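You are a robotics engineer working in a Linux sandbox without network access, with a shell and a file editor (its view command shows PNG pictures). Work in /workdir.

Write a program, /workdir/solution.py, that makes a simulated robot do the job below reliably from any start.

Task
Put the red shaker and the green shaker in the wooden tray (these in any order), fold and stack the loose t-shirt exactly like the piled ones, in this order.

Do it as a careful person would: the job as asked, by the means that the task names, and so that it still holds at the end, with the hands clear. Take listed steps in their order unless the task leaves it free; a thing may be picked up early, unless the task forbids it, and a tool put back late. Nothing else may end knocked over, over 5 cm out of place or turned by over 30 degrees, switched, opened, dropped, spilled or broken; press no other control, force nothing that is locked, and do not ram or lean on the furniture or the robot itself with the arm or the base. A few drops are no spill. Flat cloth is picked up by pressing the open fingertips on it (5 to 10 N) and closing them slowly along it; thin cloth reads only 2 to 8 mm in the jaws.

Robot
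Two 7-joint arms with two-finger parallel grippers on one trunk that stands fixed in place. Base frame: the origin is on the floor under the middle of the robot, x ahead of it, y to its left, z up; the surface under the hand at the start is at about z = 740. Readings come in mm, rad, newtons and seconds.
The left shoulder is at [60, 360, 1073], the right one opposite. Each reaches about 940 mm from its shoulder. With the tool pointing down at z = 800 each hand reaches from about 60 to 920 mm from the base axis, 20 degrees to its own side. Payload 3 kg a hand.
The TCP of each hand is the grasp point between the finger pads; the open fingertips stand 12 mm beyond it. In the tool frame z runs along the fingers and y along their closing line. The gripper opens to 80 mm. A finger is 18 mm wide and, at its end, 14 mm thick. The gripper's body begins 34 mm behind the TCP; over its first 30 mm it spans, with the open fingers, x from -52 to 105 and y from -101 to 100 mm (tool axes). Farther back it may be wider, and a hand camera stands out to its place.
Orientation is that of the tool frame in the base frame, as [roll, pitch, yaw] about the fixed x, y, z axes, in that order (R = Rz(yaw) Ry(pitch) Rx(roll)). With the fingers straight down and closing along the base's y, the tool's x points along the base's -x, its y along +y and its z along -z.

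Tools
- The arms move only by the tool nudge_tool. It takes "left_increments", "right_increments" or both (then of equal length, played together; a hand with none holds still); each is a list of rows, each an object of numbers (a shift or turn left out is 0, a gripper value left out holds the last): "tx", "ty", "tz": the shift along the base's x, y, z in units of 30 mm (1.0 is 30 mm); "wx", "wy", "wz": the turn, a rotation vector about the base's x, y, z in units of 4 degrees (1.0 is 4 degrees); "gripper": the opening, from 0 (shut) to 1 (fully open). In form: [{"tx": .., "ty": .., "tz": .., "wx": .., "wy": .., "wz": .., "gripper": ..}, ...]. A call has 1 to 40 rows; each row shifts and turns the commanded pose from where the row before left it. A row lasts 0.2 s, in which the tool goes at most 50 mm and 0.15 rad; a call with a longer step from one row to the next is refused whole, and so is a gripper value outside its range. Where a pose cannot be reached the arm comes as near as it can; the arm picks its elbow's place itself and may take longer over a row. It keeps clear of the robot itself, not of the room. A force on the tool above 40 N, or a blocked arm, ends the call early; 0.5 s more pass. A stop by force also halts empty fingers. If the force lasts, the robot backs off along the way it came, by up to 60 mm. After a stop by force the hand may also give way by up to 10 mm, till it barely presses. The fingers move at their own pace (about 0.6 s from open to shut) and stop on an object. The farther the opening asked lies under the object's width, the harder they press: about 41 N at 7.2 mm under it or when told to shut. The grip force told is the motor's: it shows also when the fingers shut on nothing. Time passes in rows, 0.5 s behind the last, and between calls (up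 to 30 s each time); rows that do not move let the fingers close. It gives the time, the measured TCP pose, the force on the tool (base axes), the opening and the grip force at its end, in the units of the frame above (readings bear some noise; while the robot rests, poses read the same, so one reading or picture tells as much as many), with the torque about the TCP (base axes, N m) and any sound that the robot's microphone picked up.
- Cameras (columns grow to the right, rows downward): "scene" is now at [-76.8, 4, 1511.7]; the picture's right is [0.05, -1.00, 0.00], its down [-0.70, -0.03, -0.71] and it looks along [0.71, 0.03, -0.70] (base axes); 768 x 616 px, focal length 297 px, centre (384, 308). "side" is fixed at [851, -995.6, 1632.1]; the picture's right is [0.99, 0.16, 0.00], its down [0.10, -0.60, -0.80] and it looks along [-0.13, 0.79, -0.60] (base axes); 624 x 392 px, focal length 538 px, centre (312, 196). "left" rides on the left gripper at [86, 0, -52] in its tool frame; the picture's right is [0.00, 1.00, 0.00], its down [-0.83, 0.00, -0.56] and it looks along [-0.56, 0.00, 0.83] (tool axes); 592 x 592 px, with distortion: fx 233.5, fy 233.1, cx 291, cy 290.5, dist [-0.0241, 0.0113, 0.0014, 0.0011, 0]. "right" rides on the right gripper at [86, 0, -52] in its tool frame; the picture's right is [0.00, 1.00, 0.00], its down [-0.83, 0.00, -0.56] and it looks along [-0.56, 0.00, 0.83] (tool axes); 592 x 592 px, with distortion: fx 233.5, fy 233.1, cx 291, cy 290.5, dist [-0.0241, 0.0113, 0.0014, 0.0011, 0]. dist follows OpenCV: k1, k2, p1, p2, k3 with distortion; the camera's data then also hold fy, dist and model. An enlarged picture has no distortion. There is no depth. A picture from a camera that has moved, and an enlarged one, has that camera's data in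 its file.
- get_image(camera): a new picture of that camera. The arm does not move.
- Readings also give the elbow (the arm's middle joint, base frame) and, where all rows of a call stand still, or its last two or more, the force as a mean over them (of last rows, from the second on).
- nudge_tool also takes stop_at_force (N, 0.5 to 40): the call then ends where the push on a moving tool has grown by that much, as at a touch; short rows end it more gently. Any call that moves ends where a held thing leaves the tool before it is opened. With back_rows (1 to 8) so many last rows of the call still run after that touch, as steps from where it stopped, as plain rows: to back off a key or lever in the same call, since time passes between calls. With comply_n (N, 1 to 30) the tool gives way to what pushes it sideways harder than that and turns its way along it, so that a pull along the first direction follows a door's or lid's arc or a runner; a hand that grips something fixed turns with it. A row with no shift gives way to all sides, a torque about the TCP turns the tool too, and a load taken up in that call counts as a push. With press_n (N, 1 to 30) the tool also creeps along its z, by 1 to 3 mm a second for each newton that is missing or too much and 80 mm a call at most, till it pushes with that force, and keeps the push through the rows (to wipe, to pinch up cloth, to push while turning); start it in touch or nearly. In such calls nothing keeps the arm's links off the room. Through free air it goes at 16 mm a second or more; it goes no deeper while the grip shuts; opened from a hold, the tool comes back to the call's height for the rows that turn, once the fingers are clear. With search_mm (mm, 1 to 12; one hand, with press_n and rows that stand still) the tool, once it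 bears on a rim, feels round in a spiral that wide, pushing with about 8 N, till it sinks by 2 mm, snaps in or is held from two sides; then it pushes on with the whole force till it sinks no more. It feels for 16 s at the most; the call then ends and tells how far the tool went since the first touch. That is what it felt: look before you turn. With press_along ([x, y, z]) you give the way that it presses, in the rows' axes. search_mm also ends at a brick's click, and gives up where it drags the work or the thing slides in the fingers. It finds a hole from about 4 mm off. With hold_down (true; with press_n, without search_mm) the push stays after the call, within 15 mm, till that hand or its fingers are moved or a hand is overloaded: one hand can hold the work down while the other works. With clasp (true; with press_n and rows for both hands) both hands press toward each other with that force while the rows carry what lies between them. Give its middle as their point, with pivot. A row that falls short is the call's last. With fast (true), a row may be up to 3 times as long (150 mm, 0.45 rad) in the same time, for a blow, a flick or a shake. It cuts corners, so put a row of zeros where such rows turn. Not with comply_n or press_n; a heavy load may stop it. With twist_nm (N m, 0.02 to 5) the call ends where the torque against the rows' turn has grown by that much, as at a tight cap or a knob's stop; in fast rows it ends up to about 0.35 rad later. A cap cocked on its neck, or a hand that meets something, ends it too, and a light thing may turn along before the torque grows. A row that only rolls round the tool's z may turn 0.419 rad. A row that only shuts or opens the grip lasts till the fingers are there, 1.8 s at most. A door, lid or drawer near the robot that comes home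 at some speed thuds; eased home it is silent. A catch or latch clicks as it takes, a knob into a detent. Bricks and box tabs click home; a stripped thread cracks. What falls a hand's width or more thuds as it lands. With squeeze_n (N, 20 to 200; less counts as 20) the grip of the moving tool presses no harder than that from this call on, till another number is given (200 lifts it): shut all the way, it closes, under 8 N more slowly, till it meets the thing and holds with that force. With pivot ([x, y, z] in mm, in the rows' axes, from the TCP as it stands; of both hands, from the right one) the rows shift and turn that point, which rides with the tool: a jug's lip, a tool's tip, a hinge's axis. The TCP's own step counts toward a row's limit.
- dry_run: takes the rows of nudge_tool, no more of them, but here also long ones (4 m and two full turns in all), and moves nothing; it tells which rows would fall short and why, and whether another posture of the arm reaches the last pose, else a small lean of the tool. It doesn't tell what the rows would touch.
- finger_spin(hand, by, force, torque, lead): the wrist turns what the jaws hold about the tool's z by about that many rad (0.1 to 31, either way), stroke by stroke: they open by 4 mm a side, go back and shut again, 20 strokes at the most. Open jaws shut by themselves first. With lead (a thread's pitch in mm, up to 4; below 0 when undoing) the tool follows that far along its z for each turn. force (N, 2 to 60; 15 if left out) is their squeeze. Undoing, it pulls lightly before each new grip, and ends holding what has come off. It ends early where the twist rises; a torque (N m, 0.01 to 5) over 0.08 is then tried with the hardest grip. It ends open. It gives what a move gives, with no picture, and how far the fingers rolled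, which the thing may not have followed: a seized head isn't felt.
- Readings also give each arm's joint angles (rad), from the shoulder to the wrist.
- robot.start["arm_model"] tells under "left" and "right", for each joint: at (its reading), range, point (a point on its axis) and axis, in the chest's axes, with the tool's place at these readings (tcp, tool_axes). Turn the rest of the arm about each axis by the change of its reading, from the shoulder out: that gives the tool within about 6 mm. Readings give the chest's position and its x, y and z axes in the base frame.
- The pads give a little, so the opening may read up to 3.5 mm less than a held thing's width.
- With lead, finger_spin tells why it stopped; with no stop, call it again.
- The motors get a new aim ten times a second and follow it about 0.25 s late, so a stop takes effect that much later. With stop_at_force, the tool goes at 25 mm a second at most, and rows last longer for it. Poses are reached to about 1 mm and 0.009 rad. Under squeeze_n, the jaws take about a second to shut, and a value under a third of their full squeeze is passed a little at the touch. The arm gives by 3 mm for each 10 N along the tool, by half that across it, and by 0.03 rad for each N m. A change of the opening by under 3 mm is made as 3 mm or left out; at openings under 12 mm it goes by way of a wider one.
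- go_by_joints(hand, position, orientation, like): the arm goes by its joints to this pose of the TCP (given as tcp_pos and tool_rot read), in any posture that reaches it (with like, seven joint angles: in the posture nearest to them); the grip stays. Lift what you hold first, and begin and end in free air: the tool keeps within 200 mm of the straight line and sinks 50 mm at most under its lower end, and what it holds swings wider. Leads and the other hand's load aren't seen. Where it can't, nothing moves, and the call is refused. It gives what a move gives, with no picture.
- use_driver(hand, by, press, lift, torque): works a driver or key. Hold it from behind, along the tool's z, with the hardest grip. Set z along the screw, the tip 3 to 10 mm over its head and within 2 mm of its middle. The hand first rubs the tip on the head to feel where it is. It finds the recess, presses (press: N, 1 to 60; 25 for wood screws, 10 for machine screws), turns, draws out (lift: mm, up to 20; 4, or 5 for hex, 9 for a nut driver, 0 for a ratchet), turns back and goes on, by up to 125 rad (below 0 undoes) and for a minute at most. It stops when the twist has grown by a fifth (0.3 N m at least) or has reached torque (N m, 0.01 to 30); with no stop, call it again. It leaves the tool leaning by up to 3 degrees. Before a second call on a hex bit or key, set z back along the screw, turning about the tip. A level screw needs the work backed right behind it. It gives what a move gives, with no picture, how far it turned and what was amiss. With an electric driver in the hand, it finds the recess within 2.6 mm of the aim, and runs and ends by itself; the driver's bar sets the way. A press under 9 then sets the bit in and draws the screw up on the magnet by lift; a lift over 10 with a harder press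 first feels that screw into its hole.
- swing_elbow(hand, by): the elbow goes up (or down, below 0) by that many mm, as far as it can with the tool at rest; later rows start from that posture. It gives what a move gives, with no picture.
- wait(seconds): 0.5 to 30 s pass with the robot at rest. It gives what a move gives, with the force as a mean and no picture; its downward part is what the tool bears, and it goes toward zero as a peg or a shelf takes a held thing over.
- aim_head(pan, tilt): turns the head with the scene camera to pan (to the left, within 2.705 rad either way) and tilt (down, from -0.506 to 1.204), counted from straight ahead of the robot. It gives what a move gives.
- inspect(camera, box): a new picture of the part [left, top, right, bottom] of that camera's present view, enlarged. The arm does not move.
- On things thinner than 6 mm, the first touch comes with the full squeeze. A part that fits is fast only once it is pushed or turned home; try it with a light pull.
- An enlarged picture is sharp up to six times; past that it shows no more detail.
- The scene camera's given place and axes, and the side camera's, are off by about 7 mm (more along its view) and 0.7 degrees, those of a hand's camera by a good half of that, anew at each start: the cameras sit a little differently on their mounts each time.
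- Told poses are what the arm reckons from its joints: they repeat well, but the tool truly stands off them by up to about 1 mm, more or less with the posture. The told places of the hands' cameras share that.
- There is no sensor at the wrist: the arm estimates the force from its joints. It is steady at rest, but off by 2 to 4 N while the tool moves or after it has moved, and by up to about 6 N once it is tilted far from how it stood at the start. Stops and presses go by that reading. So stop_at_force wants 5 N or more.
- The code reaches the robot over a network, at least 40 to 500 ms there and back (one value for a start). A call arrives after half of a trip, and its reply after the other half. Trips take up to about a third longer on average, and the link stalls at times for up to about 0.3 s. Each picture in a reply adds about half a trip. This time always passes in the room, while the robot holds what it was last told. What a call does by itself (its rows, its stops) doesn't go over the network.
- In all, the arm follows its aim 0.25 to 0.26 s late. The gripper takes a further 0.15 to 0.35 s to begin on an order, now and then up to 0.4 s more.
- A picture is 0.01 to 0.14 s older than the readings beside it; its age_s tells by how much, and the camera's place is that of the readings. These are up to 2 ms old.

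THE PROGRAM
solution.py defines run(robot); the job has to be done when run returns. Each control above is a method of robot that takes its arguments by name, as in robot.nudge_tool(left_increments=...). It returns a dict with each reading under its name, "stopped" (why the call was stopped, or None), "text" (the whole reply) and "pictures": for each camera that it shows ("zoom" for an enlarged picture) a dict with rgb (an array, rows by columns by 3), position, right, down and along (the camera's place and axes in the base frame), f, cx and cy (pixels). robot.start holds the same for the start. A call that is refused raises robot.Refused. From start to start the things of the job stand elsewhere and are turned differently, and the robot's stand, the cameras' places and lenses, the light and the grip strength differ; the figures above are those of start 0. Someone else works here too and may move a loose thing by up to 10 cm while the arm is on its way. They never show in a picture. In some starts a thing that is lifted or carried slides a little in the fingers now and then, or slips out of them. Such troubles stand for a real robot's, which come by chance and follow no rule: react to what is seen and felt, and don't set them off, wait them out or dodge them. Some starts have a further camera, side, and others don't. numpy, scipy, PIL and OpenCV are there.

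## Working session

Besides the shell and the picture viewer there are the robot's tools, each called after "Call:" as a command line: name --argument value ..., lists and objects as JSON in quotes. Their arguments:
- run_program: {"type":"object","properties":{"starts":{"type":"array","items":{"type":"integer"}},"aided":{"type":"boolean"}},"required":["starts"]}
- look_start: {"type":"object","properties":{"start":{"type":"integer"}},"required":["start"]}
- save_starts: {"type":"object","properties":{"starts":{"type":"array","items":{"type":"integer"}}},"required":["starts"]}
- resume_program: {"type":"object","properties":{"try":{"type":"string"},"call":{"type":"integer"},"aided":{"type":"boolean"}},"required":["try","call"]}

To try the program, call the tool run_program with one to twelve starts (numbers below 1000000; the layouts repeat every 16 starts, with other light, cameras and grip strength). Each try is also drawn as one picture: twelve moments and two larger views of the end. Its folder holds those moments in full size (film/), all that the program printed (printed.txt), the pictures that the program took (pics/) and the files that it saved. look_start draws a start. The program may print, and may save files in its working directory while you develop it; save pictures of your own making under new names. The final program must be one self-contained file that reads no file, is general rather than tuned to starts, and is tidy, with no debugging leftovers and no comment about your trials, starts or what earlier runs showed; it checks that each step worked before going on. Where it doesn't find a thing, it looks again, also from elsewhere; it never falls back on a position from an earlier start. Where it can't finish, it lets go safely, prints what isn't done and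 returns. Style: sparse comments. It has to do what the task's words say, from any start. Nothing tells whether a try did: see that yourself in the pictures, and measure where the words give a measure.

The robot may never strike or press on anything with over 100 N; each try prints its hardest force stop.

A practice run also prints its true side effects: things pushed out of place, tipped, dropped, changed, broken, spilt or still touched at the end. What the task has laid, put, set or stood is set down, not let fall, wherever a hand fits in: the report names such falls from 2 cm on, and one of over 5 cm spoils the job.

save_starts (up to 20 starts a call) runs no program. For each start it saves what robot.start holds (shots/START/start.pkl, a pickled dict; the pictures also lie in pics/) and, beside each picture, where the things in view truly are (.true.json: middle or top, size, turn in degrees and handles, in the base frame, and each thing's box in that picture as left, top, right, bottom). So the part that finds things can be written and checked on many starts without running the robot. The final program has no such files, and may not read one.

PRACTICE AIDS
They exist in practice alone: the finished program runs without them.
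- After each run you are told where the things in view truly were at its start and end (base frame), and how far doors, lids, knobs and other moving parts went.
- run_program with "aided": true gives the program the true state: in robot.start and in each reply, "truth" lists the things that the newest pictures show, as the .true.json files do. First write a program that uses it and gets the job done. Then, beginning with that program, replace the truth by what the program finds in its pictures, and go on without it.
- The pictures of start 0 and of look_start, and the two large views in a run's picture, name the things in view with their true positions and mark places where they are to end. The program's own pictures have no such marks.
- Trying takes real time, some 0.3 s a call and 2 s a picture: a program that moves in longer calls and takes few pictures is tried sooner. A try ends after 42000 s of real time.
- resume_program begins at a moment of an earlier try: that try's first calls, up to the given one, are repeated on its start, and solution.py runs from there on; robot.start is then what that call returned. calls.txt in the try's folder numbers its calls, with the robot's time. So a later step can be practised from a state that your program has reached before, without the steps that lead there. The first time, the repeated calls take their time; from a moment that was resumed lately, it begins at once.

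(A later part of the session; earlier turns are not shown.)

```bash
cd /workdir && ls runs | tail -30; cat dev/lg.sh dev/stages.py dev/pk.py; dev/lg.sh 010_start6 190 | tail -90
```

```text
006_start20
006_start6
006_start9
007_start0
007_start1
007_start10
007_start12
007_start7
007_start9
008_start0
008_start1
008_start12
008_start2
008_start7
008_start9
009_start0
009_start15
009_start3
009_start4
009_start5
009_start6
010_start0
010_start15
010_start3
010_start4
010_start5
010_start6
011_start6
012_start6
013_start6
#!/bin/bash
# log from the end of the shaker step on
f=/workdir/runs/$1/log.txt
if grep -q 'left over\|shakers failed' $f; then sed -n '/left over\|shakers failed/,$p' $f; else cat $f; fi | sed "s/'own_corners': //; s/'top_z': /top /; s/'lies_open': /open /; s/'neck': /N/; s/, /,/g; s/  */ /g; s/stopped in row.*as was asked.*/TOUCH/" | grep -v 'side {\|side None\|TOUCH' | cut -c1-${2:-200}
import sys,pickle,cv2,numpy as np,glob,os,re
sys.path.insert(0,'/workdir/dev')
from ortho import ortho
OFF=[(0,0),(0,0),(0,100),(-50,-150),(-100,-300),(0,100),(0,100),(0,50),(0,100),(0,0),(0,-100),(0,150),(0,0),(-100,-200),(0,100),(-150,-150)]
# stages.py cols cell RUN_startS[:p,p..] ...
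cols,cell=int(sys.argv[1]),float(sys.argv[2]); ims=[]
for a in sys.argv[3:]:
    run,_,ps=a.partition(':'); d='/workdir/runs/'+run; k=int(run.split('start')[1].split('_')[0])%16
    fs=['%s/p%02d.pkl'%(d,int(p)) for p in ps.split(',')] if ps else [f[:-3]+'pkl' for f in sorted(glob.glob(d+'/p*.fit'))][1:]
    o=np.array(OFF[k])
    for f in fs:
        im,px=ortho(f,o+[420,-130],o+[860,500],cell)
        t='/'.join(f.split('/')[-2:])[:-4]
        if os.path.exists(f[:-3]+'fit'):
            n,pts,m,sp,sc=pickle.load(open(f[:-3]+'fit','rb')); t+=' %s %.0f'%(n,sc)
            for q,w in zip(pts[::2],m[::2]): cv2.circle(im,px(q),1,(0,130,0) if w>.5 else (200,0,200),-1)
        cv2.putText(im,t,(30,14),0,0.45,(0,0,255),1); ims.append(im)
h,w=ims[0].shape[:2]; ims=[cv2.resize(i,(w,h)) for i in ims]
while len(ims)%cols: ims.append(ims[0]*0)
cv2.imwrite('/workdir/tmp/m.png',np.vstack([np.hstack(ims[i:i+cols]) for i in range(0,len(ims),cols)]))
import sys; sys.path.insert(0,'/workdir/dev')
from ortho import *
import glob
# pk.py RUN_startS ... : top view (last hand picture) and the two last zooms
rows=[]
for run in sys.argv[1:]:
    run,_,z=run.partition(':')
    fs=sorted(glob.glob('/workdir/runs/%s/p*.pkl'%run),key=lambda f:int(f.split('/p')[-1][:-4]))[-6:]
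    cams={f:pickle.load(open(f,'rb'))[2] for f in fs}
    top=[f for f in fs if cams[f] in('left','right')][-1]
    p,st=load(top); t=shirt(st)
    c=np.array(t['centre'][:2]) if t else p.origin[:2]
    a,px=ortho(top,c-150,c+150,0.75,z=float(z or (t['centre'][2]+3 if t else 795)),step=25)
    if t:
        for q in t['corners']: cv2.drawMarker(a,px(q),(0,255,0),0,8)
        cv2.putText(a,'%s top %d'%(run,t['top_z']),(40,14),0,0.5,(0,0,255),1)
    ims=[a]
    for cam in ('scene','side'):
        g=[f for f in fs if cams[f]==cam]
        b=cv2.imread(g[-1][:-3]+'jpg') if g else a*0
        ims.append(cv2.resize(b,(b.shape[1]*400//b.shape[0],400)))
    rows.append(np.hstack(ims))
W=max(r.shape[1] for r in rows)
cv2.imwrite('/workdir/tmp/m.png',np.vstack([np.pad(r,((0,0),(0,W-r.shape[1]),(0,0))) for r in rows]))
[102.5|408] left over []
[102.5|408] variant {'rounds': 6,'tension': 14,'apex': 35,'drag2': 40,'drag3': 25}
[102.5|410] p21 scene {top 812,[[740,190,741],[706,248,741],[684,284,745],[788,123,741]],open 0.24,N[722,312,741]}
[106.4|421] p22 right {top 812,[[740,190,741],[706,248,741],[684,284,745],[788,123,741]],open 0.24,N[722,312,741]}
[106.4|421] pile [ 594.17 -158.1 ] 0.07684843325713363 [98.52 89.05] 35.0 room -62.80408364047902 589.548903359482 size 183.10200952470043 221.03215230220707
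[109.8|432] p23 scene {top 812,[[740,190,741],[706,248,741],[684,284,745],[788,123,741]],open 0.24,N[722,312,741]}
[109.8|433] fit any score 306 origin [698.37 82.6 ] angle 101 matched 0.19 area 39
[114.3|445] travel left [ 738.61 205.61 1040. -3.21 0. 0. ] [ 0.16 0.49 0.07 1.47 -0.04 1.19 -2.97] [-0.51 -0.01 0.2 -0. 0. 0. ]
[115.8|452] p24 left {top 812,[[740,190,741],[706,248,741],[684,284,745],[788,123,741]],open 0.24,N[722,312,741]}
[115.8|452] tips [array([817.2 ,102.48]),array([734.82, 93.84]),array([640.61,148.51]),array([611.89,228.47]),array([682.97,328.04]),array([753.39,308.08])]
[117.6|456] travel left [800.65 116.97 912.1 -3.46 -0. 0. ] [ 0.24 0.95 0.13 1.02 -0.12 1.18 -3.1 ] [-0.25 -0.17 0.4 -0. 0. -0. ]
[121.3|530] down l[801. 117. 755.] o49.9 f0 F[0.4 0.9 3.8]
[125.0|656] shut l[801. 117. 755.] o5.5 f44 F[-0.6 1.9 6.5] dz [np.float64(2.7)]
[132.0|894] p25 scene {top 912,[[635,336,742],[609,98,742],[576,149,741],[616,442,888]],open 0.29,N[584,317,744]}
[132.0|894] ends [array([607.37,112.23]),array([544.73,154.9 ]),array([678.54,182.93]),array([564.47,332.74])]
[137.0|1030] travel right [607.37 112.23 912.6 1.57 0. 0. ] [ 0.69 0.71 0.03 1.44 -0.02 1. -0.84] [-0.07 0.17 -0.3 -0. -0. -0. ]
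[138.7|1079] down r[607. 112. 759.] o45.8 f0 F[-1.3 -0.4 1.2]
[141.5|1169] shut r[608. 113. 755.] o4.6 f44 F[-1.3 0.2 7.5] dz [np.float64(2.3)]
[146.6|1329] taut 434.0624184508917 346.49740473332537 [617.26 459.55 147.65] l[ 596. 489. 1138.] o5.3 f44 F[-0.3 -1.8 0. ] r[ 596. 37. 1138.] o4.6 f44 F[0.2 1.9 0. ]
[157.7|1578] p26 scene {top 778,[[667,253,758],[504,34,741],[782,154,741],[496,444,754]],open 0.61,N[698,400,742]}
[157.7|1578] fit any score 739 origin [384.56 129.92] angle 41 matched 0.45 area 88
[157.7|1578] side 1 [0.43 0. 0. ]
[157.7|1578] side -1 [0.99 0. 0.8 ]
[161.7|1588] travel left [739.15 429.26 912.1 -2.27 -0. -0. ] [-0.27 0.59 0.2 1.66 -0.14 0.91 -2.29] [ 0.65 -0.16 -0.6 0. 0. -0. ]
[164.4|1596] travel right [509.1 -63.44 912.6 0.87 0. 0. ] [ 0.97 0.22 -0.39 2.25 0.13 0.69 -0.37] [-0.5 0.64 0.3 -0. -0. -0. ]
[166.6|1622] down l[739. 319. 756.] o26.2 f0 F[0.8 1.9 1.1] r[509. 47. 759.] o26.2 f1 F[-0.3 0.3 2.8]
[169.0|1694] shut l[740. 319. 754.] o1.9 f31 F[0.6 1.3 7.5] r[509. 47. 758.] o3.4 f44 F[-0.9 1.1 6.5] dz [np.float64(2.3),np.float64(4.9)]
[174.6|1839] stretched 356.27834980917874 -> 385.0 l[ 723. 415. 1122.] o1.9 f31 F[ 0.1 1.2 -0.2] r[ 723. 29. 1123.] o3.4 f44 F[-0.7 1.4 0.1]
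[174.6|1842] p27 scene {top 1129,[[702,40,873],[725,17,1113],[742,324,972],[691,348,795]],open 0.16,N[720,435,1021]}
[174.6|1842] fit hanging score 1151 origin [1000.43 21.41] angle 86 matched 0.74 area 109
[174.6|1842] hanging clean False print 578 [-106.98 278.17] holds [[400.4223551630376,-83.09189763118063],[16.450967001710424,-111.21614114924517]] beyond 20.644525351959597
[192.2|2229] p28 scene {top 776,[[696,27,742],[465,26,759],[615,325,753],[765,354,755]],open 0.7,N[560,434,742]}
[192.2|2229] fit any score 831 origin [551.77 30.1 ] angle 89 matched 0.50 area 105
[192.2|2229] side 1 [0.05 0.38 0. ]
[192.2|2229] side -1 [0.89 0.99 0.99]
[195.5|2238] travel left [649.11 525.17 912.1 -1.6 -0. -0. ] [-0.55 0.4 0.29 1.97 -0.15 0.78 -1.77] [ 0.39 -0.37 0.1 -0. 0. -0. ]
[199.2|2249] travel right [638.56 -66.44 912.6 1.54 0. 0. ] [ 0.66 0.49 -0.21 1.82 0.13 0.85 -1.16] [-0.26 -0.76 0.2 0. -0. -0. ]
[201.1|2268] down l[649. 415. 757.] o25.9 f0 F[0.1 1.3 0.8] r[639. 43. 758.] o26.4 f0 F[1.4 0.4 1.5]
[203.9|2344] shut l[649. 415. 754.] o2.9 f41 F[0. 0.6 6.7] r[639. 44. 755.] o2.9 f44 F[1.1 1.6 7.4] dz [np.float64(2.4),np.float64(2.6)]
[209.1|2463] stretched 371.00050587894725 -> 385.00050587894725 l[ 708. 415. 1106.] o2.9 f40 F[ 0.9 -1.5 2.2] r[ 709. 29. 1107.] o2.9 f44 F[-1. 1.9 -0.8]
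[209.1|2466] p29 scene {top 1105,[[734,11,1059],[695,24,851],[676,337,774],[726,354,963]],open 0.17,N[701,434,1013]}
[209.1|2466] fit hanging score 1209 origin [998.41 15.69] angle 89 matched 0.87 area 115
[209.1|2466] hanging clean True print 0 holds [[401.11410768431506,-90.22113487671041],[16.209211046791346,-98.80076607522221]] beyond 29.481719555078776
[220.4|2649] p30 scene {top 770,[[520,13,757],[711,24,742],[787,344,746],[609,358,749]],open 0.75,N[544,437,742]}
[220.4|2650] fit any score 1086 origin [572.83 17.58] angle 93 matched 0.61 area 112
[220.4|2650] side 1 [0.44 0.54 0. ]
[220.4|2650] side -1 [1. 0.93 0.99]
[223.7|2658] travel left [642.09 524.05 912.1 -1.52 0. -0. ] [ 0.04 0.39 -0.33 2. 0.18 0.78 -1.92] [ 0.51 -0.25 0.1 -0. -0. -0. ]
[226.6|2666] travel right [660.53 -76.59 912.6 1.62 -0. 0. ] [ 0.27 0.54 0.19 1.74 -0.12 0.88 -1.1 ] [ 0.37 0.79 -0.1 0. -0. 0. ]
[228.6|2683] down l[642. 415. 757.] o25.9 f0 F[0.3 1.1 0.9] r[661. 34. 758.] o25.7 f0 F[0.4 0.9 2.6]
[231.0|2740] shut l[642. 414. 754.] o1.9 f39 F[-1.9 2.1 6.3] r[661. 34. 755.] o1.9 f41 F[-2. 1.1 7.5] dz [np.float64(2.4),np.float64(2.6)]
[235.3|2823] stretched 380.1462558964793 -> 394.14625589647926 l[ 708. 419. 1106.] o1.9 f39 F[ 0.6 -2.1 0.4] r[ 708. 24. 1107.] o1.9 f42 F[-0.6 2.2 -0.5]
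[235.3|2826] p31 scene {top 1102,[[693,22,864],[729,17,1053],[736,343,956],[665,338,778]],open 0.14,N[706,437,1005]}
[235.3|2826] fit hanging score 1291 origin [1006.27 15.03] angle 89 matched 0.85 area 113
[235.3|2826] hanging clean True print 525 [-82.72 276.1 ] holds [[405.1384439828301,-87.19168753714814],[11.012267367940524,-91.17012242310464]] beyond 36.22315558188651
[241.5|2950] laid l[670. 419. 761.] o1.9 f40 F[-1.2 -0.4 0.4] r[669. 26. 761.] o1.9 f41 F[-1.9 1.3 1.2]
[248.0|3012] p32 scene {top 763,[[551,23,742],[647,23,742],[533,347,751],[624,321,741]],open 0.53,N[581,439,742]}
[248.0|3012] fit strip score 1295 origin [584.56 15.6 ] angle 89 matched 0.98 area 79
[248.0|3012] widths [(10,-100,91),(65,-95,94),(120,-94,96),(175,-93,97),(230,-92,95),(285,-91,91),(340,-93,90)] print [269.37 -12.9 ] beyond 13.909311247646393
[250.2|3017] travel left [ 588.75 224.19 1030. -0.25 0. 0. ] [ 0.19 0.04 0.07 2.13 -0.01 0.97 0.01] [ 0.25 -1.79 -0.9 0. -0. 0.01]
[251.4|3022] p33 left {top 763,[[551,23,742],[647,23,742],[533,347,751],[624,321,741]],open 0.53,N[581,439,742]}
[253.9|3028] travel left [ 330. 600. 1120. 0. 0. 0.] [-0.7 -0.62 -0.03 2.53 -0.02 1.23 -0.72] [-0.4 0.1 -0.3 -0. -0. -0. ]
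[258.0|3039] travel left [667.02 325.16 913.43 -3.16 -0.35 0.01] [-0.04 0.56 0.12 1.64 -0.05 1.29 -3.07] [-0.02 0.04 -0.43 0. -0. -0. ]
[262.0|3050] travel right [505.14 107.98 913.93 -0.02 0.35 -0.01] [ 0.79 0.41 0.05 2. -0.54 0.56 1.28] [-0.04 -0.78 -0.33 0. -0. 0. ]
[265.4|3093] down l[668. 215. 762.] o32.2 f0 F[0.2 0.8 1.4] r[506. 219. 763.] o31.7 f0 F[0.4 0.1 0.7]
[272.0|3309] shut l[665. 215. 758.] o2.6 f9 F[-0.7 -0.3 7.6] r[508. 219. 757.] o6.0 f16 F[-1.8 0.9 6.8] dz [np.float64(4.2),np.float64(3.4)]
[275.8|3560] p34 scene {top 1000,[[509,305,796],[673,310,786],[627,336,780],[540,333,821]],open 0.14,N[530,356,769]}
[279.8|3869] halved l[696. 84. 767.] o2.6 f8 F[-0.1 -0.5 1.3] r[539. 53. 768.] o4.8 f44 F[-0.6 2.7 0.6]
[288.3|3979] p36 scene {top 794,[[510,220,751],[679,247,741],[641,273,741],[552,209,750]],open 0.33,N[548,270,744]}
[288.3|3979] fit packet score 329 origin [ 646.15 -152.21] angle 100 matched 0.55 area 49
[288.3|3979] widths [(218,-119,89),(273,-140,92),(328,-149,97)] print [271.84 -31.87] beyond 60.69530826399397
[290.6|3985] travel left [ 611.89 167.9 1030. -0.34 0. 0. ] [ 0.37 0.15 -0.04 1.98 0. 1. 0.01] [ 1.61 -1.2 -0.1 0. 0. 0.01]
[293.0|3993] p37 left {top 794,[[510,220,751],[679,247,741],[641,273,741],[552,209,750]],open 0.33,N[548,270,744]}
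[295.6|4000] travel left [ 330. 600. 1120. 0. 0. 0.] [-0.7 -0.62 -0.03 2.53 -0.02 1.23 -0.71] [-0.3 0.2 0.7 -0. 0. 0. ]
[295.6|4000] fold edge 208.28243230668653 -20.61817665199591
[300.1|4012] travel right [626.94 68.2 912.6 3.32 -0. -0. ] [ 0.61 0.67 0.04 1.51 -0.03 0.96 -2.66] [ 0.66 -0.6 0.1 -0. -0. 0. ]
[301.9|4028] down r[627. 67. 764.] o39.8 f0 F[-0.5 0.7 2. ]
[304.5|4105] shut r[628. 68. 758.] o2.9 f44 F[-0.4 -0.4 6.2] dz [np.float64(5.4)]
[310.7|4258] over pile r[ 758. -146. 1023.] o2.9 f44 F[-0.1 0.9 0.5]
[310.7|4261] p38 scene {top 1027,[[714,-173,779],[736,-169,793],[749,-188,779],[747,-79,773]],open 0.13,N[788,-116,797]}
[314.6|4375] on pile [ 500.59 -165.31] r[ 500. -165. 801.] o2.9 f44 F[2.9 0.7 4.5]
[318.7|4519] done
[321.9|4530] p40 scene {top 834,[[693,-178,783],[685,-198,788],[721,-215,784],[695,-37,741]],open 0.29,N[697,-119,783]}
[324.9|4538] travel right [ 594.17 -158.1 1030. 0.36 0. 0. ] [ 0.38 0.11 -0.02 2.05 0. 0.98 0. ] [-0.17 -0.4 -0.1 -0. 0. -0. ]
[327.3|4546] p41 right {top 834,[[693,-178,783],[685,-198,788],[721,-215,784],[695,-37,741]],open 0.29,N[697,-119,783]}
[330.1|4554] travel right [ 330. -600. 1120. 0. 0. 0.] [-0.69 -0.62 -0.03 2.53 -0.01 1.23 -0.72] [-0.3 -0.3 -0.3 0. 0.01 0. ]
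[330.1|4555] p42 scene {top 834,[[693,-178,783],[685,-198,788],[721,-215,784],[695,-37,741]],open 0.29,N[697,-119,783]}
[330.1|4558] [{'name': 'yellow t-shirt','centre': [618.0,-149.0,795.0],'corners': [[503.0,-119.0,787.0],[524.0,-218.0,788.0],[708.0,-248.0,776.0],[704.0,-25.0,755.0]],top 834.0,[[693.0,-178.
```

View /workdir/start0/pics/000_side.png

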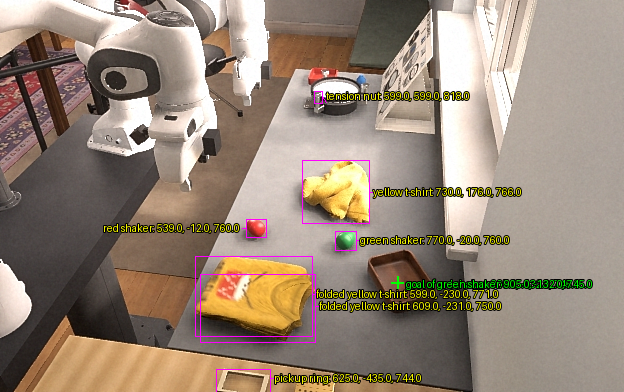

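```bash
cd /workdir && python3 dev/stages.py 4 1.4 010_start6:26,28,30,32 010_start0 010_start5 2>&1 | tail -3; python3 -c "
import cv2; print(cv2.imread('/workdir/tmp/m.png').shape)"
```

```text
(1575, 1804, 3)
```

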